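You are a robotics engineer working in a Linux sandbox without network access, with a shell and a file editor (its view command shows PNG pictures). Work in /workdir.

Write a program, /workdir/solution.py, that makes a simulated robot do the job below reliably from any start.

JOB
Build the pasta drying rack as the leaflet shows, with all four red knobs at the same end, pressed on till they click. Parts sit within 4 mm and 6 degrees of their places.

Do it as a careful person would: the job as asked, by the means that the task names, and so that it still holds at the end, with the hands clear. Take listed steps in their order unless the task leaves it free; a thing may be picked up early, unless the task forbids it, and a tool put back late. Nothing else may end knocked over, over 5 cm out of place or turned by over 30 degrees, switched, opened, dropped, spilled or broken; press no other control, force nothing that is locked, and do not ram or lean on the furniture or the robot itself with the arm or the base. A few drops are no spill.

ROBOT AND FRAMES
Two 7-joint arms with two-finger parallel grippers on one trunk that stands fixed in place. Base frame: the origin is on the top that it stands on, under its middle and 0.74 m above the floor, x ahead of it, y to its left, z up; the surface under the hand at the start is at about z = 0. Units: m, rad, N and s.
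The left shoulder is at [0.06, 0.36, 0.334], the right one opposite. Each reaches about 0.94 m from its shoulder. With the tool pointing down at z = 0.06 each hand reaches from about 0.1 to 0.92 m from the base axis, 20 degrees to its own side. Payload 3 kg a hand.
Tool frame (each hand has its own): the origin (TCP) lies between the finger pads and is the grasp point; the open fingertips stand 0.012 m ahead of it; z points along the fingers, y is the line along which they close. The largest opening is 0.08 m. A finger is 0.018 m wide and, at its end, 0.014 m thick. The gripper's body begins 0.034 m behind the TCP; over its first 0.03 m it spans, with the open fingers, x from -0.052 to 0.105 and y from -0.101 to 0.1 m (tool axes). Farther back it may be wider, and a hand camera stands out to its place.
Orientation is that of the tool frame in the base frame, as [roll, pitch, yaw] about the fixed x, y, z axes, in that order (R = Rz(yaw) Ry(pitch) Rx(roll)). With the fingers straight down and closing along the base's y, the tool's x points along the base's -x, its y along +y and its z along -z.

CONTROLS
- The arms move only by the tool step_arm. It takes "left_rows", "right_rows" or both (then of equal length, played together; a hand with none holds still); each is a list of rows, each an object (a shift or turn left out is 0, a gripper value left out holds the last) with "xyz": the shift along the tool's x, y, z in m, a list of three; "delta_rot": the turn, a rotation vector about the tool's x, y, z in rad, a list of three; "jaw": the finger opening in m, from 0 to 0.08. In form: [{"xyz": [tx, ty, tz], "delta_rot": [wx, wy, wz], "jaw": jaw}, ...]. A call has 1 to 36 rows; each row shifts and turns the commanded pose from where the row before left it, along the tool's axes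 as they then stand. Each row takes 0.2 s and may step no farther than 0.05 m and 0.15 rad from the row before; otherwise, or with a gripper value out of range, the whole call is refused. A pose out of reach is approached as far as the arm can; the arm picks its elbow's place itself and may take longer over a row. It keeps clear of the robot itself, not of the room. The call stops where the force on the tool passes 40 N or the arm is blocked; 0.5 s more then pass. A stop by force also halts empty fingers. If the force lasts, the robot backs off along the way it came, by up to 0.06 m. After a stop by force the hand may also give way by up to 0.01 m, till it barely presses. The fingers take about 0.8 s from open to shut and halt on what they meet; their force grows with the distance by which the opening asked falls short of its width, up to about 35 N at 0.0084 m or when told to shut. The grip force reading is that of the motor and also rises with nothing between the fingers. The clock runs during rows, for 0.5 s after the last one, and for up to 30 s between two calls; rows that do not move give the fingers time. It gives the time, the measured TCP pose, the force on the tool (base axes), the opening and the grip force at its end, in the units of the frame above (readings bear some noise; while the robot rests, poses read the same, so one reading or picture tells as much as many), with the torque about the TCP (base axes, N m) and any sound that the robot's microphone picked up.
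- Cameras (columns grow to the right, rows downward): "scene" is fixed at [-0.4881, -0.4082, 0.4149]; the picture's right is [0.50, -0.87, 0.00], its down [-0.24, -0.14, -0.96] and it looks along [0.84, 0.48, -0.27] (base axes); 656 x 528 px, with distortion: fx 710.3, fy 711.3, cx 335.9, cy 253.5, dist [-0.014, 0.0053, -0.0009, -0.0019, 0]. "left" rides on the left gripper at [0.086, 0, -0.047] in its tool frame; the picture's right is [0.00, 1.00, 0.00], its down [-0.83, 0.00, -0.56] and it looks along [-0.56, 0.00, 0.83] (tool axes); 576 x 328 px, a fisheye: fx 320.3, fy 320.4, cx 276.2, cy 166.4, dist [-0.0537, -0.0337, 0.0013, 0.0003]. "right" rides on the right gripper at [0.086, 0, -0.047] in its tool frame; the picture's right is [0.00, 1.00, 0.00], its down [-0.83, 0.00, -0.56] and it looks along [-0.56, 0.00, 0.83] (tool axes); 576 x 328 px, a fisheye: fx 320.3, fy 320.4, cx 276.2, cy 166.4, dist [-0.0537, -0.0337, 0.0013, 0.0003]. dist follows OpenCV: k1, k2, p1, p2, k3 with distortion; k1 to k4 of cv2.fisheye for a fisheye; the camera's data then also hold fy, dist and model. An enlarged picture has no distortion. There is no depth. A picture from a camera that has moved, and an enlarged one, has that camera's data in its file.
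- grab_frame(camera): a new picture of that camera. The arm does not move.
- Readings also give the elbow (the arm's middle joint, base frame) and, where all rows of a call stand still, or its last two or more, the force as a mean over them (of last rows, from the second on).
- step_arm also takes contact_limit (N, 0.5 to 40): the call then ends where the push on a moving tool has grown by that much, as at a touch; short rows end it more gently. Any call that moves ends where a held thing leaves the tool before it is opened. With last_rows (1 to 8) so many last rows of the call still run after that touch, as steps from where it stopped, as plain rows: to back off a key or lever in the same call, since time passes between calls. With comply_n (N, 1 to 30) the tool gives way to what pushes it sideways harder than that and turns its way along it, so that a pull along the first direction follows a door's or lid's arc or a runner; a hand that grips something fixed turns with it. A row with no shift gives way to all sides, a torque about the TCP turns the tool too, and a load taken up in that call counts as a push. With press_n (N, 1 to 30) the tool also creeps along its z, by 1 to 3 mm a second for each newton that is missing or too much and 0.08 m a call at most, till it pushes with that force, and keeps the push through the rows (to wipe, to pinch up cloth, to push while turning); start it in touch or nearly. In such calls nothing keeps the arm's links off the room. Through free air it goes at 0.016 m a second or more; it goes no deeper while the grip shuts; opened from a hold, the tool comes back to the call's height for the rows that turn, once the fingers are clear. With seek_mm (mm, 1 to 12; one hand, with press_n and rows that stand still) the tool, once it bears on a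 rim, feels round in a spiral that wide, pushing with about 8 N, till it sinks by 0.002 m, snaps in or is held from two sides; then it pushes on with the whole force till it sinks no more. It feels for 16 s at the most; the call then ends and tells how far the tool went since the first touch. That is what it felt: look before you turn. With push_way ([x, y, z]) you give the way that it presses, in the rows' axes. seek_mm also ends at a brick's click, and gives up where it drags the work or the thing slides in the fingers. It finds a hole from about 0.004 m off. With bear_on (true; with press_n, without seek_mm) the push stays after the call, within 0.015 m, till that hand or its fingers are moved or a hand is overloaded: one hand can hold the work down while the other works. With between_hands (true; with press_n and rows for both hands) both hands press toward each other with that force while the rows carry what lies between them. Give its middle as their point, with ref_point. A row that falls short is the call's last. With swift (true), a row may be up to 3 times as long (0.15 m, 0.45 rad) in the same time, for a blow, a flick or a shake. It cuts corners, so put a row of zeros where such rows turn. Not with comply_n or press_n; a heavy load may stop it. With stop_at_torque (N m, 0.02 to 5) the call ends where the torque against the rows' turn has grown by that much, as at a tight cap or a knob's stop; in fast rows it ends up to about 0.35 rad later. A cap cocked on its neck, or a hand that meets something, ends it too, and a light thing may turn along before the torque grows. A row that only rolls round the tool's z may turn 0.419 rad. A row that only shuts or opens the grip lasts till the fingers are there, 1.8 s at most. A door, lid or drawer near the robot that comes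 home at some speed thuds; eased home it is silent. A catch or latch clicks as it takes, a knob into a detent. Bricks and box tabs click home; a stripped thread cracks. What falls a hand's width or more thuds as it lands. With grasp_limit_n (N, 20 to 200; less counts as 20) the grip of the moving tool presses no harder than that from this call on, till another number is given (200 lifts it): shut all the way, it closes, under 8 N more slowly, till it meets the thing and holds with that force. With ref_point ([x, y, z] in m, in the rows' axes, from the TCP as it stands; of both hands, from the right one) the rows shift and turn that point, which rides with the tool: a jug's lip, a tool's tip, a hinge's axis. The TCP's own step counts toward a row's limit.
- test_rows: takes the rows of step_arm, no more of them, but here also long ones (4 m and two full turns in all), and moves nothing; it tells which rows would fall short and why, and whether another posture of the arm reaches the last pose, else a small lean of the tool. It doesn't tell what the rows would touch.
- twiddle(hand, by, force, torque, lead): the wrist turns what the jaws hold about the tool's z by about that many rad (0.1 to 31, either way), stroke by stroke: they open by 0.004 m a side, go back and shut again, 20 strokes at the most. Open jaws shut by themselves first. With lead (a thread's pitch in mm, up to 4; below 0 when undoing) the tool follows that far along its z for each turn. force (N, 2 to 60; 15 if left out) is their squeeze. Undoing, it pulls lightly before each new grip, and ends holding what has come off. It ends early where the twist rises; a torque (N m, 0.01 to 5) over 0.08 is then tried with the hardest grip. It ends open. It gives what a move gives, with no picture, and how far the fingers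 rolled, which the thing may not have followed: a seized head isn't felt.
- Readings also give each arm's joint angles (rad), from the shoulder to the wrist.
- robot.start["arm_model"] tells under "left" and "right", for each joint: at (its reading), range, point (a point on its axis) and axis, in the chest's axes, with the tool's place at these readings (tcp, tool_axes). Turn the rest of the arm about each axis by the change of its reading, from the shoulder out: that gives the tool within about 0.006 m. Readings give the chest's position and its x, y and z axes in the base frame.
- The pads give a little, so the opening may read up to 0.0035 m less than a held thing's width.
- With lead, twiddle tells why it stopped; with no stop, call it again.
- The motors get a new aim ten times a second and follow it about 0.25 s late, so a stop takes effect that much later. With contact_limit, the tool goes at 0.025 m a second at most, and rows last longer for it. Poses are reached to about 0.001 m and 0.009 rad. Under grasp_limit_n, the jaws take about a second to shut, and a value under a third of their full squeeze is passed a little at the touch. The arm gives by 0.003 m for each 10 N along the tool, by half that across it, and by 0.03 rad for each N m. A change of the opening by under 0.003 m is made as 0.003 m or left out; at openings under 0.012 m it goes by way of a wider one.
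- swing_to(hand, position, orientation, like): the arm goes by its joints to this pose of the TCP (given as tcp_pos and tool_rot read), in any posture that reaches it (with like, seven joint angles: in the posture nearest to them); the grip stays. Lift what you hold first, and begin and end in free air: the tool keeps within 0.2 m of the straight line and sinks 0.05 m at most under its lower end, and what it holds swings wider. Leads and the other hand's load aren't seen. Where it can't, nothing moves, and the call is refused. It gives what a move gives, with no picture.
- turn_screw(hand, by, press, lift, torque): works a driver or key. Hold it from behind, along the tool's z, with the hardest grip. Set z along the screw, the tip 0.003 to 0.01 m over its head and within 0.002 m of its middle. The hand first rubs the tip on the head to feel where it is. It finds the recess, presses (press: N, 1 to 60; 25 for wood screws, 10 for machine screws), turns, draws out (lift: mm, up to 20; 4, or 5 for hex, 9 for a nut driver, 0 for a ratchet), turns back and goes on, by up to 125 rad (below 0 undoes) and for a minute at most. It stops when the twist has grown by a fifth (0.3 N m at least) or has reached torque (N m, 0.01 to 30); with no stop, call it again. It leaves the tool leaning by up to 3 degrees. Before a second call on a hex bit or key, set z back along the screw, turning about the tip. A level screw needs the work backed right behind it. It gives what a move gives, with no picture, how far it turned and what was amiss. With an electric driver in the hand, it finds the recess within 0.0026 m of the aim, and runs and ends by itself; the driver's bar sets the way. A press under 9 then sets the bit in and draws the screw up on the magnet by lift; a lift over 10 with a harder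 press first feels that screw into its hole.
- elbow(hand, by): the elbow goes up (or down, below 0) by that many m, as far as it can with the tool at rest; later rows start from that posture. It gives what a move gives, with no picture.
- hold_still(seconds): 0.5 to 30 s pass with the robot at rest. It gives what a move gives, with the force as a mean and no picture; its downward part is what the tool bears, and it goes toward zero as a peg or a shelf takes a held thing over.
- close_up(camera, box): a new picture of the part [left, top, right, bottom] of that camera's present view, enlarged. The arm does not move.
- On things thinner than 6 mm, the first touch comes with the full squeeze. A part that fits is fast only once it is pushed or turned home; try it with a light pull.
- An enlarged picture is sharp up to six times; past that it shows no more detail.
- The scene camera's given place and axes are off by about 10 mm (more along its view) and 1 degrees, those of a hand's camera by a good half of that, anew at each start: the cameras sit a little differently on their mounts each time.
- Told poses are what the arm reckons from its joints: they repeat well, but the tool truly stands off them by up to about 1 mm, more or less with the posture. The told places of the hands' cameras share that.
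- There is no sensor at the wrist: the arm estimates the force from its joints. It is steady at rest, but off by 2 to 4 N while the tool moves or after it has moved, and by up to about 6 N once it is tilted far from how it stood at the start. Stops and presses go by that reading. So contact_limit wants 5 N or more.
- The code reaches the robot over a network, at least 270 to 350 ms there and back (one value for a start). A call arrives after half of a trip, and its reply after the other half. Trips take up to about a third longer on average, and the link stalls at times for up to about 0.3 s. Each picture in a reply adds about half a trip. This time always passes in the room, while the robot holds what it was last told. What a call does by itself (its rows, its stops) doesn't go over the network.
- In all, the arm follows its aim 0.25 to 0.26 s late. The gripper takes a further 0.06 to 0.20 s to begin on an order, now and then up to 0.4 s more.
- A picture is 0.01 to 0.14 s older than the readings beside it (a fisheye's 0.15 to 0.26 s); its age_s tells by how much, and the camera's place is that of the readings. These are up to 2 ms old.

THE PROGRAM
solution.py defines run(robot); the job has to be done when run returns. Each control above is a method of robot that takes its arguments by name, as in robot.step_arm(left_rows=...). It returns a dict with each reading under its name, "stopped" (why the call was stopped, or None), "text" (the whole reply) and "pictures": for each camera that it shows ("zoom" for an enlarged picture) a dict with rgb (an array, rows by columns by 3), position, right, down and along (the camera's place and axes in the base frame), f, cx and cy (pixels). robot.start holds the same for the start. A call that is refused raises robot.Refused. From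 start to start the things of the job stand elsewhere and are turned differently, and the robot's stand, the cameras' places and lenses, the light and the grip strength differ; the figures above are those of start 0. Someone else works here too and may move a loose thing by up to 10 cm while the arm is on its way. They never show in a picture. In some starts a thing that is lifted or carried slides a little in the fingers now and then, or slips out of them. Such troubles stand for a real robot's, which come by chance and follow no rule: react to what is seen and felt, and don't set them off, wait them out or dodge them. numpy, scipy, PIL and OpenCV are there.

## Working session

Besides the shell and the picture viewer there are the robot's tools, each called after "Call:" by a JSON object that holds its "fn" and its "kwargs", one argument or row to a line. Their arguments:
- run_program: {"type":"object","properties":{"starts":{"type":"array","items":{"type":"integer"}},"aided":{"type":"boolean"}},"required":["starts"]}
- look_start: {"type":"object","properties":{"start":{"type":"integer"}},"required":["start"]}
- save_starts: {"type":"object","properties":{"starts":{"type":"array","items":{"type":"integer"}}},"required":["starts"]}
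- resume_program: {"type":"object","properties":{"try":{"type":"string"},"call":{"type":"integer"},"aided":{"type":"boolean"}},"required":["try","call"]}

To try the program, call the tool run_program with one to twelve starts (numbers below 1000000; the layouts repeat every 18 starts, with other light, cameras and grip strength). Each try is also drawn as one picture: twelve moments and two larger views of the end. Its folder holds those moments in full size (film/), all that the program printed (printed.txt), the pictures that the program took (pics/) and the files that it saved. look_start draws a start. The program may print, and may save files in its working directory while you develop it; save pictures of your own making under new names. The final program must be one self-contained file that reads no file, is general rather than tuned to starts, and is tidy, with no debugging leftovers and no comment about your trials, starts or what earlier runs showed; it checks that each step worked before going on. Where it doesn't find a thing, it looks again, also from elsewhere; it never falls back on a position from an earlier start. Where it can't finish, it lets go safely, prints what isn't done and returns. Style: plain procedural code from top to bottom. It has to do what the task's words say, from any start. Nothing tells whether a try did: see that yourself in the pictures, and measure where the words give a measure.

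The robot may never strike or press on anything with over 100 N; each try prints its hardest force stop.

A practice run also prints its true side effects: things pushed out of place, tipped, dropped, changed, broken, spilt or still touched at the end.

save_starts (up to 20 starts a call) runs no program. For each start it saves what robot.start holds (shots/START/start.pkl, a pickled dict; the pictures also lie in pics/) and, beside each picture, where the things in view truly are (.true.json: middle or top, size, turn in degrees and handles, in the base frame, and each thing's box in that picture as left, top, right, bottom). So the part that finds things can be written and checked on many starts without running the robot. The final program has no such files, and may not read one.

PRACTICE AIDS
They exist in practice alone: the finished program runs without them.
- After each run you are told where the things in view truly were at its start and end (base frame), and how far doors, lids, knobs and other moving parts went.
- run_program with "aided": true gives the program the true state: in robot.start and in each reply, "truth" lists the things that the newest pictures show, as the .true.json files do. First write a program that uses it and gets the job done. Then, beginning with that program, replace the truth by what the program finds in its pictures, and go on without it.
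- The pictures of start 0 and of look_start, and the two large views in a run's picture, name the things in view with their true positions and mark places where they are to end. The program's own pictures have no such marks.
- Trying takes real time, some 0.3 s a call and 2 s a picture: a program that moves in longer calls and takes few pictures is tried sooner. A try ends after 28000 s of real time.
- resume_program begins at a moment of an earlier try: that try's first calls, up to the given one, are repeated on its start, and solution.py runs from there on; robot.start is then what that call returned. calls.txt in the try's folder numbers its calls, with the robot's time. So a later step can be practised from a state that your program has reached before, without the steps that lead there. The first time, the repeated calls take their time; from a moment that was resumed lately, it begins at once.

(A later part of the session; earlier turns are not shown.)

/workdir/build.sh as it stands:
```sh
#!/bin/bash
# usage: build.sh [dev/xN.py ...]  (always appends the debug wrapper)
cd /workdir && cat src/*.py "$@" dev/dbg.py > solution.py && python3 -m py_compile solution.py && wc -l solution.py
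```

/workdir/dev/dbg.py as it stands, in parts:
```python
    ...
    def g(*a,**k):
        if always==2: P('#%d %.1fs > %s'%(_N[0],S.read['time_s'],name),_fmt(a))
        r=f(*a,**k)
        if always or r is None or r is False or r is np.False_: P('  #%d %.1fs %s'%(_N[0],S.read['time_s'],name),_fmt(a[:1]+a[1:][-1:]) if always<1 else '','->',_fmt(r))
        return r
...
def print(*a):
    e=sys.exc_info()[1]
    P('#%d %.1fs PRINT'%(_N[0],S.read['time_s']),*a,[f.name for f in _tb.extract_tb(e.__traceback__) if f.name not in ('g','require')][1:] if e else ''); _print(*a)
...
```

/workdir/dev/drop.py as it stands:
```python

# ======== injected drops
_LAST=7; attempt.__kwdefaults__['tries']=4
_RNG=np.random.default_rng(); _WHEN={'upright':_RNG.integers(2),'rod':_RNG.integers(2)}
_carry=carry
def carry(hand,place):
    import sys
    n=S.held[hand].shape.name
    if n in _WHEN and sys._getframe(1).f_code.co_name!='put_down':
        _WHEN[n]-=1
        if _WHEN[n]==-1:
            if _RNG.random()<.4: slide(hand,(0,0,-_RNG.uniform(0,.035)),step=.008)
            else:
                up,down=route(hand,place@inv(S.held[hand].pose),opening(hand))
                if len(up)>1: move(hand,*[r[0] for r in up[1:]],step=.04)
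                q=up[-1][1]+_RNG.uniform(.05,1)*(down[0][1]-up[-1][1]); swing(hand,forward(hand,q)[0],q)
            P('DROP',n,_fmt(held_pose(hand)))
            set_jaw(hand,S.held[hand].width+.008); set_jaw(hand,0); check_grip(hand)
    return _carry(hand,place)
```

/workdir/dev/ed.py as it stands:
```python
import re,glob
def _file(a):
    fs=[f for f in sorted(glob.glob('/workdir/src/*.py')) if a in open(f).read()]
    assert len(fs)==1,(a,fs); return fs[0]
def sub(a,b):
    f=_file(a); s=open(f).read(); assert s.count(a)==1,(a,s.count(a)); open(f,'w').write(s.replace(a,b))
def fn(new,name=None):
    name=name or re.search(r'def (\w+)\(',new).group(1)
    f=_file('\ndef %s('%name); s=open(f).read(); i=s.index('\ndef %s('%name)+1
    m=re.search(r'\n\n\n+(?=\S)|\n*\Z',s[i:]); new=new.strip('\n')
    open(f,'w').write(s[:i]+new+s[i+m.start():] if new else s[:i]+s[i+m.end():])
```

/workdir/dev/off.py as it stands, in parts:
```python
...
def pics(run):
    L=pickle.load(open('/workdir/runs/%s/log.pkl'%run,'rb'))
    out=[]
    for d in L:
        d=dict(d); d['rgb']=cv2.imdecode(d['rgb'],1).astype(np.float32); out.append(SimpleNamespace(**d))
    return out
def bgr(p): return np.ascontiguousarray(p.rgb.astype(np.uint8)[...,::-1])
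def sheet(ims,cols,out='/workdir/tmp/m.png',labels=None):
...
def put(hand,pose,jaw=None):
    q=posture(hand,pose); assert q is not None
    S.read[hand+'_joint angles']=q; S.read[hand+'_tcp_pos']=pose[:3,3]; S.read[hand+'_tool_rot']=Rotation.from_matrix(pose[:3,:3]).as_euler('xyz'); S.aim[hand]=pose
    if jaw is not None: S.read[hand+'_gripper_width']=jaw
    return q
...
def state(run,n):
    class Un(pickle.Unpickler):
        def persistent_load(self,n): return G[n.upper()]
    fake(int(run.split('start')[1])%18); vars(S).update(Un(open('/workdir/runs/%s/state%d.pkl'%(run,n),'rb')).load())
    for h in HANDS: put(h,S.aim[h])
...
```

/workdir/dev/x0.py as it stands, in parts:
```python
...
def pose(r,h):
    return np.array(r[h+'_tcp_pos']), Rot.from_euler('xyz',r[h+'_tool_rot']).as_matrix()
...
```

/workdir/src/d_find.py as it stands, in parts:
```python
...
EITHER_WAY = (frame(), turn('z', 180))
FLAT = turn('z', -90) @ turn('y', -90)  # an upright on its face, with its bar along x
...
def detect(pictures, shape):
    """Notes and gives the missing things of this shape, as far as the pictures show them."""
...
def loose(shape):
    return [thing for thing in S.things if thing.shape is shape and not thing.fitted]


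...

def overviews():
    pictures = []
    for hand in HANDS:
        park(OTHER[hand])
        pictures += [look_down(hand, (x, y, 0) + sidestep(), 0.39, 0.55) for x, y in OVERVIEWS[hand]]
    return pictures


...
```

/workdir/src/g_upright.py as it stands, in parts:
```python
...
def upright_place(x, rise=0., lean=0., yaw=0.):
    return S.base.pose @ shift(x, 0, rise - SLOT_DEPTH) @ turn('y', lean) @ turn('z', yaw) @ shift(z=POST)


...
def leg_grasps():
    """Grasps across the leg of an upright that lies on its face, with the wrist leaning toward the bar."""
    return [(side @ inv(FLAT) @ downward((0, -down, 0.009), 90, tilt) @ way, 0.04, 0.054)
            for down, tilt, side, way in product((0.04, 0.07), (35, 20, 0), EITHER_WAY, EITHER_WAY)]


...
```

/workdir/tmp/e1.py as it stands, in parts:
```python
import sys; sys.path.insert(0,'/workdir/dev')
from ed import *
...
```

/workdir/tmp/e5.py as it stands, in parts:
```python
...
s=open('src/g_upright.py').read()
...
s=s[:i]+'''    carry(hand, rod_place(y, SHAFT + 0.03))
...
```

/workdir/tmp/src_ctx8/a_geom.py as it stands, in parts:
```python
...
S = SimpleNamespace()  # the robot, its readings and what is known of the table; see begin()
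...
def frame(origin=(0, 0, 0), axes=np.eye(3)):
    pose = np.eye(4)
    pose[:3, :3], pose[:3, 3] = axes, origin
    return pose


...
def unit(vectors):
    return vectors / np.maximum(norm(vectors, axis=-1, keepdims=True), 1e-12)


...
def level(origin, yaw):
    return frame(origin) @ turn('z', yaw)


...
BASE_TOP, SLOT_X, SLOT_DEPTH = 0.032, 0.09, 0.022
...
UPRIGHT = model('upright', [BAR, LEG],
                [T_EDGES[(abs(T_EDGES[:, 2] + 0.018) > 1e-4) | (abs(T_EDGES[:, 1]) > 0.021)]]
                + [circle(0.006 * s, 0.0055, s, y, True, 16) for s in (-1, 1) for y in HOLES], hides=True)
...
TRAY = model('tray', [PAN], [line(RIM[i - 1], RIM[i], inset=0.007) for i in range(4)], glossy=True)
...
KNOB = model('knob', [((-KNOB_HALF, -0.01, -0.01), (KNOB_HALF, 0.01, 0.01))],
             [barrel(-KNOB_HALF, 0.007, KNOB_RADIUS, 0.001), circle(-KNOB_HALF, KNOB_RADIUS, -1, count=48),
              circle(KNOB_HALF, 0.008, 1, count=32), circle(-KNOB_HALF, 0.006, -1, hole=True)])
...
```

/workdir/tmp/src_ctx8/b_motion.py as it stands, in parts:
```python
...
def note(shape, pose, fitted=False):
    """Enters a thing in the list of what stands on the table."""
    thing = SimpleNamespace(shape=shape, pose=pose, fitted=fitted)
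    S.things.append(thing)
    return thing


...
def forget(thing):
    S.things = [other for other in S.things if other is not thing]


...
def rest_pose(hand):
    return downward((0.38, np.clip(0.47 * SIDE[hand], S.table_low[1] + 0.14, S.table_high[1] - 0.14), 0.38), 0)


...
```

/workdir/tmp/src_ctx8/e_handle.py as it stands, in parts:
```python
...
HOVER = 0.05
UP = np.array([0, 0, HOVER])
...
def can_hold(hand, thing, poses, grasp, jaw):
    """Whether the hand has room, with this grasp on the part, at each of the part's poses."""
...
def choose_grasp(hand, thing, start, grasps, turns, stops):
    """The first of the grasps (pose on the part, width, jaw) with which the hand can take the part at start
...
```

```bash
cd /workdir && cat > tmp/e2.py <<'X'
import sys; sys.path.insert(0,'/workdir/dev')
from ed import *
fn('''
def ways_out(hand, thing, place, grasp, jaw):
    """Shifts by which the hand can draw the part from this place: upward, a knob also toward the wrist's side.

    There is none where the fingers do not come from above, or have met something before.
    """
    grip = place @ grasp
    barred = any(norm(grip[:3, 3] - old[:3, 3]) < 0.004 and abs(grip[:3, 1] @ old[:3, 1]) > 0.9 for old in S.barred)
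    if grip[2, 2] < -0.6 and not barred:
        for way in [UP] + [0.4 * UP - HOVER * unit(grip[:3, 2] * (1, 1, 0.01))] * (thing.shape is KNOB):
            if can_hold(hand, thing, [frame(share * way) @ place for share in (1, 0.5, 0)], grasp, jaw):
                yield way
''')
X
python3 tmp/e2.py; cat > tmp/lie.py <<'X'
import sys; sys.path.insert(0,'/workdir/dev')
from off import *
import time
state('028_start43',176); L=pics('028_start43')
for t in loose(UPRIGHT): forget(t)
ov=[p for p in L if 'overviews' in p.by or '<listcomp>' in p.by and p.n>69][:8]
ov=[p for p in L if p.n>69 and p.half==.39][:12]
print([(p.n,p.hand) for p in ov])
for k in range(3):
    t=time.time(); f=detect(ov[4*k:4*k+4],UPRIGHT); print(time.time()-t,[x.pose[:3,3] for x in f])
    for x in f: forget(x); th=x
sheet([cv2.resize(bgr(p),(400,400)) for p in ov if p.hand=='right'],3)
th=note(UPRIGHT,level((.4,-.2,.016),0)@FLAT)
for t in loose(TRAY)+loose(KNOB): forget(t)
put('left',rest_pose('left'))
for x in (SLOT_X,):
  for pl in ((.3,-.53),(.35,-.3),(.25,-.15),(.5,-.4)):
    o=[]
    for yaw in range(0,360,45):
        th.pose=level((*pl,.016),yaw)@FLAT; g=leg_grasps()
        c=choose_grasp('right',th,th.pose,g,EITHER_WAY,[upright_place(x,HOVER),upright_place(x)])
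        o.append([i for i in range(len(g)) if c and g[i][0] is c[0]])
    print(pl,o)
X
python3 tmp/lie.py
```

```text
[(70, 'left'), (71, 'left'), (72, 'right'), (73, 'right'), (76, 'left'), (77, 'left'), (78, 'right'), (79, 'right'), (82, 'left'), (83, 'left'), (84, 'right'), (85, 'right')]
23.396003484725952 [array([ 0.239, -0.558,  0.008])]
23.38935685157776 [array([ 0.239, -0.558,  0.008])]
24.075360536575317 [array([ 0.24 , -0.558,  0.008])]
(0.3, -0.53) [[0], [9], [9], [0], [4], [0], [0], [0]]
(0.35, -0.3) [[0], [0], [9], [9], [0], [0], [0], [0]]
(0.25, -0.15) [[0], [0], [0], [9], [9], [0], [0], [0]]
(0.5, -0.4) [[0], [0], [4], [0], [0], [0], [0], [0]]
```

View /workdir/tmp/m.png

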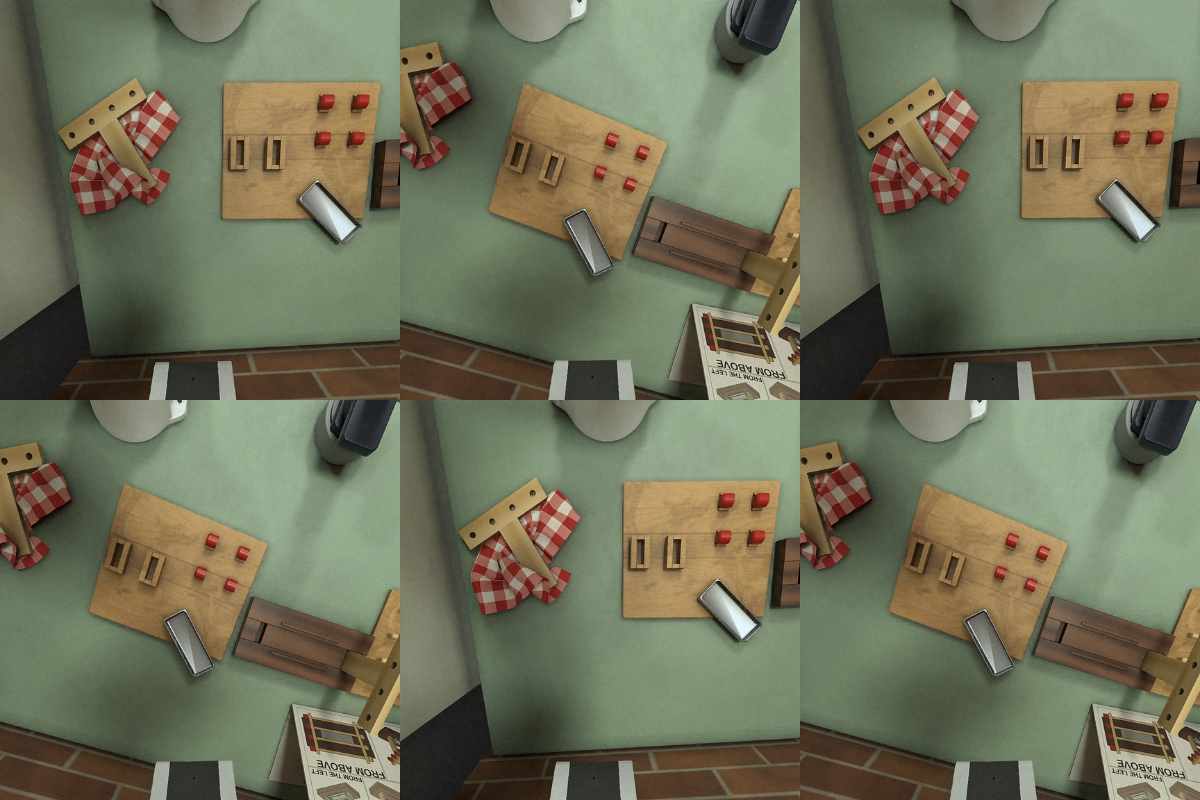

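```bash
cd /workdir && ./build.sh dev/drop.py
```

```text
1758 solution.py
```

Call:
{"fn": "run_program", "kwargs": {
  "starts": [55,56,57,58,59,60,62,64],
  "aided": true
}}

```text
start 55: the program ran to its end; ended at 815 s after 267 calls; force stops 0; side effects: none; picture: runs/029_start55/film.png
truly, at the start (base frame, m): pasta rack base middle [0.352, 0.095, 0.019], turned -175.0 degrees; flour tray middle [0.425, -0.042, 0.018], turned 167.0 degrees; rack upright middle [0.389, -0.209, 0.094], turned -73.0 degrees; rack upright middle [0.407, -0.272, 0.094], turned -73.0 degrees; drying rod middle [0.237, 0.499, 0.027], turned 157.0 degrees; drying rod middle [0.284, 0.479, 0.027], turned 157.0 degrees; drying rod middle [0.33, 0.46, 0.027], turned 157.0 degrees; drying rod middle [0.376, 0.44, 0.027], turned -23.0 degrees; rod knob middle [0.266, -0.094, 0.021], turned 16.0 degrees; rod knob middle [0.283, -0.152, 0.021], turned 16.0 degrees; rod knob middle [0.323, -0.077, 0.021], turned 16.0 degrees; rod knob middle [0.34, -0.135, 0.021], turned 16.0 degrees; pasta rack leaflet middle [0.596, 0.356, 0.133], turned -90.0 degrees; upright board middle [0.376, -0.166, 0.015], turned -73.0 degrees; rod board middle [0.307, 0.47, 0.014], turned -113.0 degrees
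truly, at the end (base frame, m): pasta rack base middle [0.37, 0.15, 0.019], turned -90.0 degrees; flour tray middle [0.424, -0.044, 0.018], turned 170.0 degrees; rack upright middle [0.37, 0.327, 0.038], turned -142.0 degrees; rack upright middle [0.387, 0.078, 0.043], turned 82.0 degrees; drying rod middle [0.237, 0.499, 0.027], turned 157.0 degrees; drying rod middle [0.284, 0.479, 0.027], turned 157.0 degrees; drying rod middle [0.33, 0.46, 0.027], turned 157.0 degrees; drying rod middle [0.377, 0.441, 0.027], turned -23.0 degrees; rod knob middle [0.266, -0.094, 0.021], turned 17.0 degrees; rod knob middle [0.283, -0.152, 0.021], turned 17.0 degrees; rod knob middle [0.323, -0.077, 0.021], turned 17.0 degrees; rod knob middle [0.34, -0.135, 0.021], turned 17.0 degrees; gingham napkin middle [0.326, -0.468, 0.021], its own corners [[0.291, -0.417, 0.0], [0.237, -0.488, 0.0], [0.437, -0.566, 0.0], [0.397, -0.399, 0.0]], 32% lying open; pasta rack leaflet middle [0.596, 0.356, 0.133], turned -90.0 degrees; rod board middle [0.307, 0.47, 0.014], turned -113.0 degrees
Setback: the base did not follow the hand.
Setback: the upright slipped out of the fingers.
Setback: no upright is to be seen.
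Setback: no upright is to be seen.
Setback: the upright missed its slot.
Giving up, as 4 tries have failed. Not done: upright 2, the tray, rod 1, rod 2, rod 3, rod 4, knob 1, knob 2, knob 3, knob 4, truing up.

start 56: the program ran to its end; ended at 1080 s after 420 calls; force stops 0; side effects: none; picture: runs/029_start56/film.png
truly, at the start (base frame, m): pasta rack base middle [0.237, -0.005, 0.019], turned 51.0 degrees; flour tray middle [0.393, -0.261, 0.018], turned -94.0 degrees; rack upright middle [0.315, -0.362, 0.094], turned -94.0 degrees; rack upright middle [0.31, -0.427, 0.094], turned -94.0 degrees; drying rod middle [0.242, 0.364, 0.027], turned 168.0 degrees; drying rod middle [0.291, 0.354, 0.027], turned 168.0 degrees; drying rod middle [0.34, 0.343, 0.027], turned 168.0 degrees; drying rod middle [0.389, 0.332, 0.027], turned -12.0 degrees; rod knob middle [0.242, -0.211, 0.021], turned -5.0 degrees; rod knob middle [0.237, -0.271, 0.021], turned -5.0 degrees; rod knob middle [0.301, -0.216, 0.021], turned -5.0 degrees; rod knob middle [0.297, -0.276, 0.021], turned -5.0 degrees; pasta rack leaflet middle [0.582, 0.263, 0.133], turned -88.0 degrees; upright board middle [0.319, -0.318, 0.015], turned -94.0 degrees; rod board middle [0.315, 0.348, 0.014], turned -102.0 degrees
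truly, at the end (base frame, m): pasta rack base middle [0.371, 0.034, 0.019], turned 90.0 degrees; flour tray middle [0.371, 0.035, 0.04], turned -89.0 degrees; rack upright middle [0.371, -0.056, 0.094], turned -90.0 degrees; rack upright middle [0.371, 0.124, 0.094], turned -90.0 degrees; drying rod middle [0.242, 0.364, 0.027], turned 168.0 degrees; drying rod middle [0.291, 0.354, 0.027], turned 168.0 degrees; drying rod middle [0.348, 0.035, 0.159], turned -180.0 degrees; drying rod middle [0.305, 0.044, 0.159], turned 180.0 degrees; rod knob middle [0.242, -0.211, 0.021], turned -4.0 degrees; rod knob middle [0.237, -0.271, 0.021], turned -4.0 degrees; rod knob middle [0.301, -0.216, 0.021], turned -4.0 degrees; rod knob middle [0.297, -0.276, 0.021], turned -4.0 degrees; upright board middle [0.319, -0.318, 0.015], turned -94.0 degrees; gingham napkin middle [0.326, -0.618, 0.021], its own corners [[0.291, -0.567, 0.0], [0.237, -0.638, 0.0], [0.437, -0.716, 0.0], [0.397, -0.549, 0.0]], 32% lying open; pasta rack leaflet middle [0.582, 0.263, 0.133], turned -88.0 degrees; rod board middle [0.315, 0.348, 0.014], turned -102.0 degrees
Setback: the tray has been moved.
Setback: the rod slipped out of the fingers.
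Setback: no rod is where it seemed to be.

start 57: the program ran to its end; ended at 890 s after 364 calls; force stops 0; side effects: none; picture: runs/029_start57/film.png
truly, at the start (base frame, m): pasta rack base middle [0.229, -0.007, 0.019], turned -105.0 degrees; flour tray middle [0.403, -0.28, 0.018], turned 160.0 degrees; rack upright middle [0.304, -0.363, 0.094], turned -89.0 degrees; rack upright middle [0.305, -0.428, 0.094], turned -89.0 degrees; drying rod middle [0.257, 0.328, 0.027], turned -173.0 degrees; drying rod middle [0.307, 0.334, 0.027], turned -173.0 degrees; drying rod middle [0.357, 0.341, 0.027], turned -173.0 degrees; drying rod middle [0.406, 0.347, 0.027], turned 7.0 degrees; rod knob middle [0.216, -0.22, 0.021], turned 1.0 degrees; rod knob middle [0.217, -0.28, 0.021], turned 1.0 degrees; rod knob middle [0.276, -0.218, 0.021], turned 1.0 degrees; rod knob middle [0.277, -0.278, 0.021], turned 1.0 degrees; pasta rack leaflet middle [0.606, 0.233, 0.133], turned -89.0 degrees; upright board middle [0.303, -0.318, 0.015], turned -89.0 degrees; gingham napkin middle [0.326, -0.618, 0.021], its own corners [[0.291, -0.567, 0.0], [0.237, -0.638, 0.0], [0.437, -0.716, 0.0], [0.397, -0.549, 0.0]], 32% lying open
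truly, at the end (base frame, m): pasta rack base middle [0.37, 0.036, 0.019], turned -90.0 degrees; flour tray middle [0.369, 0.036, 0.04], turned 90.0 degrees; rack upright middle [0.37, -0.054, 0.094], turned -90.0 degrees; rack upright middle [0.37, 0.124, 0.094], turned 90.0 degrees; drying rod middle [0.256, 0.328, 0.027], turned -173.0 degrees; drying rod middle [0.307, 0.334, 0.027], turned -173.0 degrees; drying rod middle [0.348, 0.035, 0.159], turned -180.0 degrees; drying rod middle [0.304, 0.042, 0.159], turned 180.0 degrees; rod knob middle [0.217, -0.222, 0.021], turned 2.0 degrees; rod knob middle [0.217, -0.28, 0.021], turned 1.0 degrees; rod knob middle [0.276, -0.218, 0.021], turned 1.0 degrees; rod knob middle [0.277, -0.278, 0.021], turned 1.0 degrees; upright board middle [0.303, -0.318, 0.015], turned -89.0 degrees; pasta rack leaflet middle [0.606, 0.233, 0.133], turned -89.0 degrees; gingham napkin middle [0.326, -0.618, 0.021], its own corners [[0.291, -0.567, 0.0], [0.237, -0.638, 0.0], [0.437, -0.716, 0.0], [0.397, -0.549, 0.0]], 32% lying open; rod board middle [0.331, 0.338, 0.014], turned -83.0 degrees
Setback: the upright slipped out of the fingers.
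solution.py:1668: UserWarning: Gimbal lock detected. Setting third angle to zero since it is not possible to uniquely determine all angles.
  if isinstance(v,(list,tuple)): return '['+','.join(_fmt(x) for x in v[:6])+']'
Setback: the rod slipped out of the fingers.

start 58: the program ran to its end; ended at 470 s after 163 calls; force stops 0; side effects: none; picture: runs/029_start58/film.png
truly, at the start (base frame, m): pasta rack base middle [0.256, 0.102, 0.019], turned 174.0 degrees; flour tray middle [0.424, -0.093, 0.018], turned -141.0 degrees; rack upright middle [0.342, -0.242, 0.094], turned -86.0 degrees; rack upright middle [0.347, -0.307, 0.094], turned -86.0 degrees; drying rod middle [0.229, 0.418, 0.027], turned -179.0 degrees; drying rod middle [0.28, 0.419, 0.027], turned -179.0 degrees; drying rod middle [0.33, 0.42, 0.027], turned -179.0 degrees; drying rod middle [0.38, 0.422, 0.027], turned 1.0 degrees; rod knob middle [0.246, -0.104, 0.021], turned 4.0 degrees; rod knob middle [0.251, -0.164, 0.021], turned 4.0 degrees; rod knob middle [0.306, -0.099, 0.021], turned 4.0 degrees; rod knob middle [0.311, -0.159, 0.021], turned 4.0 degrees; pasta rack leaflet middle [0.543, 0.317, 0.133], turned -90.0 degrees; upright board middle [0.339, -0.197, 0.015], turned -86.0 degrees; rod board middle [0.305, 0.42, 0.014], turned -89.0 degrees
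truly, at the end (base frame, m): pasta rack base middle [0.35, 0.111, 0.019], turned 90.0 degrees; flour tray middle [0.424, -0.093, 0.018], turned -141.0 degrees; rack upright middle [0.446, 0.055, 0.071], turned 51.0 degrees; rack upright middle [0.347, -0.307, 0.094], turned -86.0 degrees; drying rod middle [0.229, 0.418, 0.027], turned -179.0 degrees; drying rod middle [0.28, 0.419, 0.027], turned -179.0 degrees; drying rod middle [0.33, 0.42, 0.027], turned -179.0 degrees; drying rod middle [0.38, 0.422, 0.027], turned 1.0 degrees; rod knob middle [0.246, -0.104, 0.021], turned 4.0 degrees; rod knob middle [0.251, -0.164, 0.021], turned 4.0 degrees; rod knob middle [0.306, -0.099, 0.021], turned 4.0 degrees; rod knob middle [0.311, -0.159, 0.021], turned 4.0 degrees; gingham napkin middle [0.326, -0.518, 0.021], its own corners [[0.291, -0.467, 0.0], [0.237, -0.538, 0.0], [0.436, -0.616, 0.0], [0.397, -0.449, 0.0]], 32% lying open; pasta rack leaflet middle [0.543, 0.317, 0.133], turned -90.0 degrees; rod board middle [0.305, 0.42, 0.014], turned -89.0 degrees
Setback: the upright slipped out of the fingers.
Setback: the upright lies where it cannot be taken.
Setback: the upright lies where it cannot be taken.
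Setback: the upright lies where it cannot be taken.
Giving up, as 4 tries have failed. Not done: upright 1, upright 2, the tray, rod 1, rod 2, rod 3, rod 4, knob 1, knob 2, knob 3, knob 4, truing up.

start 59: the program ran to its end; ended at 734 s after 236 calls; force stops 0; side effects: none; picture: runs/029_start59/film.png
truly, at the start (base frame, m): pasta rack base middle [0.337, 0.195, 0.019], turned -99.0 degrees; flour tray middle [0.442, -0.021, 0.018], turned -126.0 degrees; rack upright middle [0.328, -0.16, 0.094], turned -90.0 degrees; rack upright middle [0.328, -0.225, 0.094], turned -90.0 degrees; drying rod middle [0.245, 0.563, 0.027], turned 174.0 degrees; drying rod middle [0.295, 0.558, 0.027], turned 174.0 degrees; drying rod middle [0.345, 0.552, 0.027], turned 174.0 degrees; drying rod middle [0.395, 0.547, 0.027], turned -6.0 degrees; rod knob middle [0.243, -0.015, 0.021], turned 0.0 degrees; rod knob middle [0.243, -0.075, 0.021], turned 0.0 degrees; rod knob middle [0.303, -0.015, 0.021], turned 0.0 degrees; rod knob middle [0.303, -0.075, 0.021], turned 0.0 degrees; pasta rack leaflet middle [0.596, 0.499, 0.133], turned -85.0 degrees; upright board middle [0.328, -0.115, 0.015], turned -90.0 degrees; rod board middle [0.32, 0.555, 0.014], turned -96.0 degrees
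truly, at the end (base frame, m): pasta rack base middle [0.37, 0.191, 0.019], turned -90.0 degrees; flour tray middle [0.442, -0.02, 0.018], turned -126.0 degrees; rack upright middle [0.37, 0.281, 0.094], turned 90.0 degrees; rack upright middle [0.352, -0.157, 0.073], turned -33.0 degrees; drying rod middle [0.245, 0.563, 0.027], turned 174.0 degrees; drying rod middle [0.295, 0.558, 0.027], turned 174.0 degrees; drying rod middle [0.345, 0.552, 0.027], turned 174.0 degrees; drying rod middle [0.395, 0.547, 0.027], turned -6.0 degrees; rod knob middle [0.243, -0.015, 0.021], turned 0.0 degrees; rod knob middle [0.243, -0.075, 0.021], turned 0.0 degrees; rod knob middle [0.303, -0.015, 0.021], turned 0.0 degrees; rod knob middle [0.303, -0.075, 0.021], turned 0.0 degrees; gingham napkin middle [0.326, -0.418, 0.021], its own corners [[0.291, -0.367, 0.0], [0.237, -0.438, 0.0], [0.437, -0.516, 0.0], [0.397, -0.349, 0.0]], 32% lying open; pasta rack leaflet middle [0.596, 0.499, 0.133], turned -85.0 degrees; rod board middle [0.32, 0.555, 0.014], turned -96.0 degrees
Setback: the upright slipped out of the fingers.
Setback: no upright is to be seen.
Setback: no upright is to be seen.
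Setback: no upright is to be seen.
Giving up, as 4 tries have failed. Not done: upright 2, the tray, rod 1, rod 2, rod 3, rod 4, knob 1, knob 2, knob 3, knob 4, truing up.

start 60: the program ran to its end; ended at 1127 s after 448 calls; force stops 0; side effects: none; picture: runs/029_start60/film.png
truly, at the start (base frame, m): pasta rack base middle [0.243, 0.104, 0.019], turned 42.0 degrees; flour tray middle [0.418, -0.16, 0.018], turned -132.0 degrees; rack upright middle [0.354, -0.252, 0.094], turned -78.0 degrees; rack upright middle [0.367, -0.316, 0.094], turned -78.0 degrees; drying rod middle [0.227, 0.412, 0.027], turned -168.0 degrees; drying rod middle [0.276, 0.423, 0.027], turned -168.0 degrees; drying rod middle [0.326, 0.433, 0.027], turned -168.0 degrees; drying rod middle [0.374, 0.444, 0.027], turned 12.0 degrees; rod knob middle [0.241, -0.127, 0.021], turned 12.0 degrees; rod knob middle [0.253, -0.186, 0.021], turned 12.0 degrees; rod knob middle [0.3, -0.115, 0.021], turned 12.0 degrees; rod knob middle [0.312, -0.174, 0.021], turned 12.0 degrees; pasta rack leaflet middle [0.579, 0.34, 0.133], turned -86.0 degrees
truly, at the end (base frame, m): pasta rack base middle [0.35, 0.148, 0.019], turned 82.0 degrees; flour tray middle [0.35, 0.148, 0.04], turned -99.0 degrees; rack upright middle [0.363, 0.237, 0.094], turned 82.0 degrees; rack upright middle [0.337, 0.059, 0.094], turned 82.0 degrees; drying rod middle [0.228, 0.412, 0.027], turned -168.0 degrees; drying rod middle [0.277, 0.423, 0.027], turned -168.0 degrees; drying rod middle [0.329, 0.155, 0.159], turned 172.0 degrees; drying rod middle [0.286, 0.166, 0.159], turned 172.0 degrees; rod knob middle [0.445, -0.234, 0.021], turned 174.0 degrees; rod knob middle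 [0.449, -0.171, 0.021], turned 175.0 degrees; rod knob middle [0.387, -0.228, 0.021], turned 175.0 degrees; rod knob middle [0.392, -0.167, 0.021], turned 175.0 degrees; upright board middle [0.369, -0.123, 0.015], turned 85.0 degrees; pasta rack leaflet middle [0.579, 0.34, 0.133], turned -86.0 degrees; rod board middle [0.301, 0.428, 0.014], turned -78.0 degrees
Setback: the base has been moved.
Setback: the base is not where it was.
Setback: the tray has been moved.
Setback: the tray has been moved.
Setback: the tray has been moved.
Setback: the rod slipped out of the fingers.

start 62: the program ran to its end; ended at 885 s after 363 calls; force stops 0; side effects: none; picture: runs/029_start62/film.png
truly, at the start (base frame, m): pasta rack base middle [0.291, 0.128, 0.019], turned 93.0 degrees; flour tray middle [0.43, -0.101, 0.018], turned -125.0 degrees; rack upright middle [0.328, -0.21, 0.094], turned -90.0 degrees; rack upright middle [0.328, -0.275, 0.094], turned -90.0 degrees; drying rod middle [0.24, 0.502, 0.027], turned 175.0 degrees; drying rod middle [0.29, 0.497, 0.027], turned 175.0 degrees; drying rod middle [0.341, 0.492, 0.027], turned 175.0 degrees; drying rod middle [0.39, 0.488, 0.027], turned -5.0 degrees; rod knob middle [0.243, -0.065, 0.021], turned 0.0 degrees; rod knob middle [0.243, -0.125, 0.021], turned 0.0 degrees; rod knob middle [0.303, -0.065, 0.021], turned 0.0 degrees; rod knob middle [0.303, -0.125, 0.021], turned 0.0 degrees; pasta rack leaflet middle [0.581, 0.361, 0.133], turned -82.0 degrees; rod board middle [0.315, 0.495, 0.014], turned -95.0 degrees; upright board middle [0.328, -0.165, 0.015], turned -90.0 degrees
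truly, at the end (base frame, m): pasta rack base middle [0.37, 0.135, 0.019], turned 90.0 degrees; flour tray middle [0.37, 0.135, 0.04], turned -90.0 degrees; rack upright middle [0.37, 0.225, 0.094], turned 90.0 degrees; rack upright middle [0.37, 0.045, 0.094], turned 90.0 degrees; drying rod middle [0.24, 0.502, 0.027], turned 175.0 degrees; drying rod middle [0.304, 0.139, 0.159], turned 180.0 degrees; drying rod middle [0.347, 0.141, 0.159], turned -180.0 degrees; drying rod middle [0.369, 0.381, 0.021], turned -9.0 degrees; rod knob middle [0.243, -0.065, 0.021], turned 0.0 degrees; rod knob middle [0.243, -0.125, 0.021], turned 0.0 degrees; rod knob middle [0.303, -0.065, 0.021], turned 0.0 degrees; rod knob middle [0.303, -0.125, 0.021], turned 0.0 degrees; upright board middle [0.328, -0.165, 0.015], turned -90.0 degrees; gingham napkin middle [0.326, -0.468, 0.021], its own corners [[0.291, -0.417, 0.0], [0.237, -0.488, 0.0], [0.437, -0.566, 0.0], [0.397, -0.399, 0.0]], 32% lying open; pasta rack leaflet middle [0.581, 0.361, 0.133], turned -82.0 degrees
Setback: the upright slipped out of the fingers.
Setback: the rod slipped out of the fingers.

start 64: the program ran to its end; ended at 961 s after 378 calls; force stops 0; side effects: none; picture: runs/029_start64/film.png
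truly, at the start (base frame, m): pasta rack base middle [0.136, 0.159, 0.019], turned 180.0 degrees; flour tray middle [0.354, -0.048, 0.018], turned -121.0 degrees; rack upright middle [0.271, -0.214, 0.094], turned -89.0 degrees; rack upright middle [0.272, -0.279, 0.094], turned -89.0 degrees; drying rod middle [0.194, 0.472, 0.027], turned -175.0 degrees; drying rod middle [0.244, 0.477, 0.027], turned -175.0 degrees; drying rod middle [0.295, 0.481, 0.027], turned -175.0 degrees; drying rod middle [0.344, 0.485, 0.027], turned 5.0 degrees; rod knob middle [0.183, -0.071, 0.021], turned 1.0 degrees; rod knob middle [0.184, -0.131, 0.021], turned 1.0 degrees; rod knob middle [0.243, -0.07, 0.021], turned 1.0 degrees; rod knob middle [0.244, -0.13, 0.021], turned 1.0 degrees; pasta rack leaflet middle [0.553, 0.433, 0.133], turned -90.0 degrees; rod board middle [0.269, 0.479, 0.014], turned -85.0 degrees
truly, at the end (base frame, m): pasta rack base middle [0.36, 0.176, 0.019], turned -90.0 degrees; flour tray middle [0.36, 0.176, 0.04], turned -89.0 degrees; rack upright middle [0.359, 0.263, 0.094], turned -90.0 degrees; rack upright middle [0.36, 0.086, 0.094], turned 90.0 degrees; drying rod middle [0.194, 0.472, 0.027], turned -175.0 degrees; drying rod middle [0.244, 0.477, 0.027], turned -175.0 degrees; drying rod middle [0.337, 0.176, 0.159], turned -180.0 degrees; drying rod middle [0.294, 0.172, 0.159], turned 180.0 degrees; rod knob middle [0.183, -0.071, 0.021], turned 1.0 degrees; rod knob middle [0.184, -0.131, 0.021], turned 1.0 degrees; rod knob middle [0.243, -0.069, 0.021], turned -4.0 degrees; rod knob middle [0.244, -0.13, 0.021], turned 1.0 degrees; upright board middle [0.27, -0.169, 0.015], turned -89.0 degrees; pasta rack leaflet middle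 [0.553, 0.433, 0.133], turned -90.0 degrees; rod board middle [0.269, 0.479, 0.014], turned -85.0 degrees
Setback: the upright slipped out of the fingers.
Setback: the rod slipped out of the fingers.
```

```bash
cd /workdir; for s in 55 56 57 58 59 60 62 64; do echo == $s; grep -h "DROP\|PRINT\|Error\|real " runs/029_start$s/trace.txt | cut -c1-170; done
```

```text
== 55
#48 109.6s PRINT Setback: the base did not follow the hand. ['set_base']
DROP upright T[411.9, -256.3, 210.3][-0.0, -0.2, 96.1]
#118 279.4s PRINT Setback: the upright slipped out of the fingers. ['fit_upright', 'carry', 'carry', 'check_grip']
#162 421.8s PRINT Setback: no upright is to be seen. ['fit_upright', 'fetch', 'next_loose']
#206 586.5s PRINT Setback: no upright is to be seen. ['fit_upright', 'fetch', 'next_loose']
#258 789.6s PRINT Setback: the upright missed its slot. ['fit_upright']
#260 792.1s PRINT Giving up, as 4 tries have failed. Not done: upright 2, the tray, rod 1, rod 2, rod 3, rod 4, knob 1, knob 2, knob 3, knob 4, truing up. ['attempt', 'at
real 1687 cpu 429 pics 86
== 56
DROP upright T[310.7, -427.2, 178.0][-0.0, 0.2, -94.6]
#125 282.8s PRINT Setback: the tray has been moved. ['fit_tray', 'fetch', 'pick', 'take_hold', 'close_on']
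DROP rod T[361.2, 388.4, 122.3][5.2, -2.7, -95.3]
#266 633.5s PRINT Setback: the rod slipped out of the fingers. ['fit_rod', 'thread_rod', 'carry', 'check_grip']
#325 841.4s PRINT Setback: no rod is where it seemed to be. ['fit_rod', 'thread_rod', 'fetch', 'next_loose']
    if _K[0]>globals().get('_LAST',99): raise SystemError('last')
SystemError: last
real 1889 cpu 359 pics 115
== 57
DROP upright T[399.3, -189.9, 208.2][-5.1, 3.0, -150.1]
#100 229.3s PRINT Setback: the upright slipped out of the fingers. ['fit_upright', 'carry', 'check_grip']
DROP rod T[393.5, 441.3, 72.6][19.9, -0.1, -82.5]
#205 525.5s PRINT Setback: the rod slipped out of the fingers. ['fit_rod', 'thread_rod', 'carry', 'check_grip']
    if _K[0]>globals().get('_LAST',99): raise SystemError('last')
SystemError: last
real 1656 cpu 271 pics 95
== 58
DROP upright T[397.6, 91.0, 225.1][-3.6, 1.4, -129.8]
#75 170.5s PRINT Setback: the upright slipped out of the fingers. ['fit_upright', 'carry', 'check_grip']
#125 375.8s PRINT Setback: the upright lies where it cannot be taken. ['fit_upright', 'fetch', 'rehandle']
#143 421.0s PRINT Setback: the upright lies where it cannot be taken. ['fit_upright', 'fetch', 'rehandle']
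#161 467.7s PRINT Setback: the upright lies where it cannot be taken. ['fit_upright', 'fetch', 'rehandle']
#163 470.1s PRINT Giving up, as 4 tries have failed. Not done: upright 1, upright 2, the tray, rod 1, rod 2, rod 3, rod 4, knob 1, knob 2, knob 3, knob 4, truing up. ['at
real 1186 cpu 267 pics 57
== 59
DROP upright T[385.0, -93.4, 222.5][-6.0, 0.0, 173.9]
#101 224.2s PRINT Setback: the upright slipped out of the fingers. ['fit_upright', 'carry', 'check_grip']
#145 373.4s PRINT Setback: no upright is to be seen. ['fit_upright', 'fetch', 'next_loose']
#189 525.2s PRINT Setback: no upright is to be seen. ['fit_upright', 'fetch', 'next_loose']
#233 698.3s PRINT Setback: no upright is to be seen. ['fit_upright', 'fetch', 'next_loose']
#235 731.0s PRINT Giving up, as 4 tries have failed. Not done: upright 2, the tray, rod 1, rod 2, rod 3, rod 4, knob 1, knob 2, knob 3, knob 4, truing up. ['attempt', 'at
real 1613 cpu 436 pics 81
== 60
#41 96.8s PRINT Setback: the base has been moved. ['set_base', 'close_on']
DROP upright T[368.3, -315.3, 190.0][-0.1, -0.4, 101.6]
#115 271.2s PRINT Setback: the base is not where it was. ['fit_upright', 'sight', 'refit']
#162 407.9s PRINT Setback: the tray has been moved. ['fit_tray', 'fetch', 'pick', 'take_hold', 'close_on']
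#183 463.8s PRINT Setback: the tray has been moved. ['fit_tray', 'fetch', 'pick', 'take_hold', 'close_on']
#204 520.8s PRINT Setback: the tray has been moved. ['fit_tray', 'fetch', 'pick', 'take_hold', 'close_on']
DROP rod T[306.6, 526.7, 67.1][10.0, 0.3, -78.2]
#356 910.3s PRINT Setback: the rod slipped out of the fingers. ['fit_rod', 'thread_rod', 'carry', 'check_grip']
    if _K[0]>globals().get('_LAST',99): raise SystemError('last')
SystemError: last
real 1932 cpu 317 pics 122
== 62
DROP upright T[380.8, -118.5, 231.9][-4.8, -2.8, 136.2]
#76 174.1s PRINT Setback: the upright slipped out of the fingers. ['fit_upright', 'carry', 'check_grip']
DROP rod T[355.3, 466.9, 154.1][1.7, -1.9, -90.7]
#267 637.2s PRINT Setback: the rod slipped out of the fingers. ['fit_rod', 'thread_rod', 'carry', 'check_grip']
    if _K[0]>globals().get('_LAST',99): raise SystemError('last')
SystemError: last
real 1620 cpu 266 pics 93
== 64
DROP upright T[375.7, -65.8, 241.7][-10.3, -1.7, 159.8]
#77 188.6s PRINT Setback: the upright slipped out of the fingers. ['fit_upright', 'carry', 'check_grip']
DROP rod T[336.0, 582.3, 61.5][20.0, 0.0, -85.2]
#214 585.8s PRINT Setback: the rod slipped out of the fingers. ['fit_rod', 'thread_rod', 'carry', 'check_grip']
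    if _K[0]>globals().get('_LAST',99): raise SystemError('last')
SystemError: last
real 1753 cpu 335 pics 101
```

```bash
cd /workdir && cat > tmp/after.py <<'X'
import sys; sys.path.insert(0,'/workdir/dev')
from off import *
import re
# pictures after each injected drop of a shape
run,shape=sys.argv[1:3]; ims=[];lab=[]
for d in sorted(glob.glob('/workdir/runs/%s_*'%run)):
    tr=open(d+'/trace.txt').read(); m=re.search(r'DROP %s.*?#(\d+)'%shape,tr,re.S)
    if not m: continue
    L=pics(os.path.basename(d)); n=int(m.group(1))
    ov=[p for p in L if p.call>n and p.half==.39][:4]
    ex=[p for p in L if p.call>n and 'examine' in p.by][:2]
    for p in ([ov[3 if shape!='rod' else 1]]+[ex[1] if len(ex)>1 else ov[2]]):
        ims.append(cv2.resize(bgr(p),(330,330),interpolation=cv2.INTER_AREA)); lab.append('%s/%d'%(d.split('start')[1],p.n))
sheet(ims,4,labels=lab)
X
python3 tmp/after.py 029 upright
```

```text
(no output)
```

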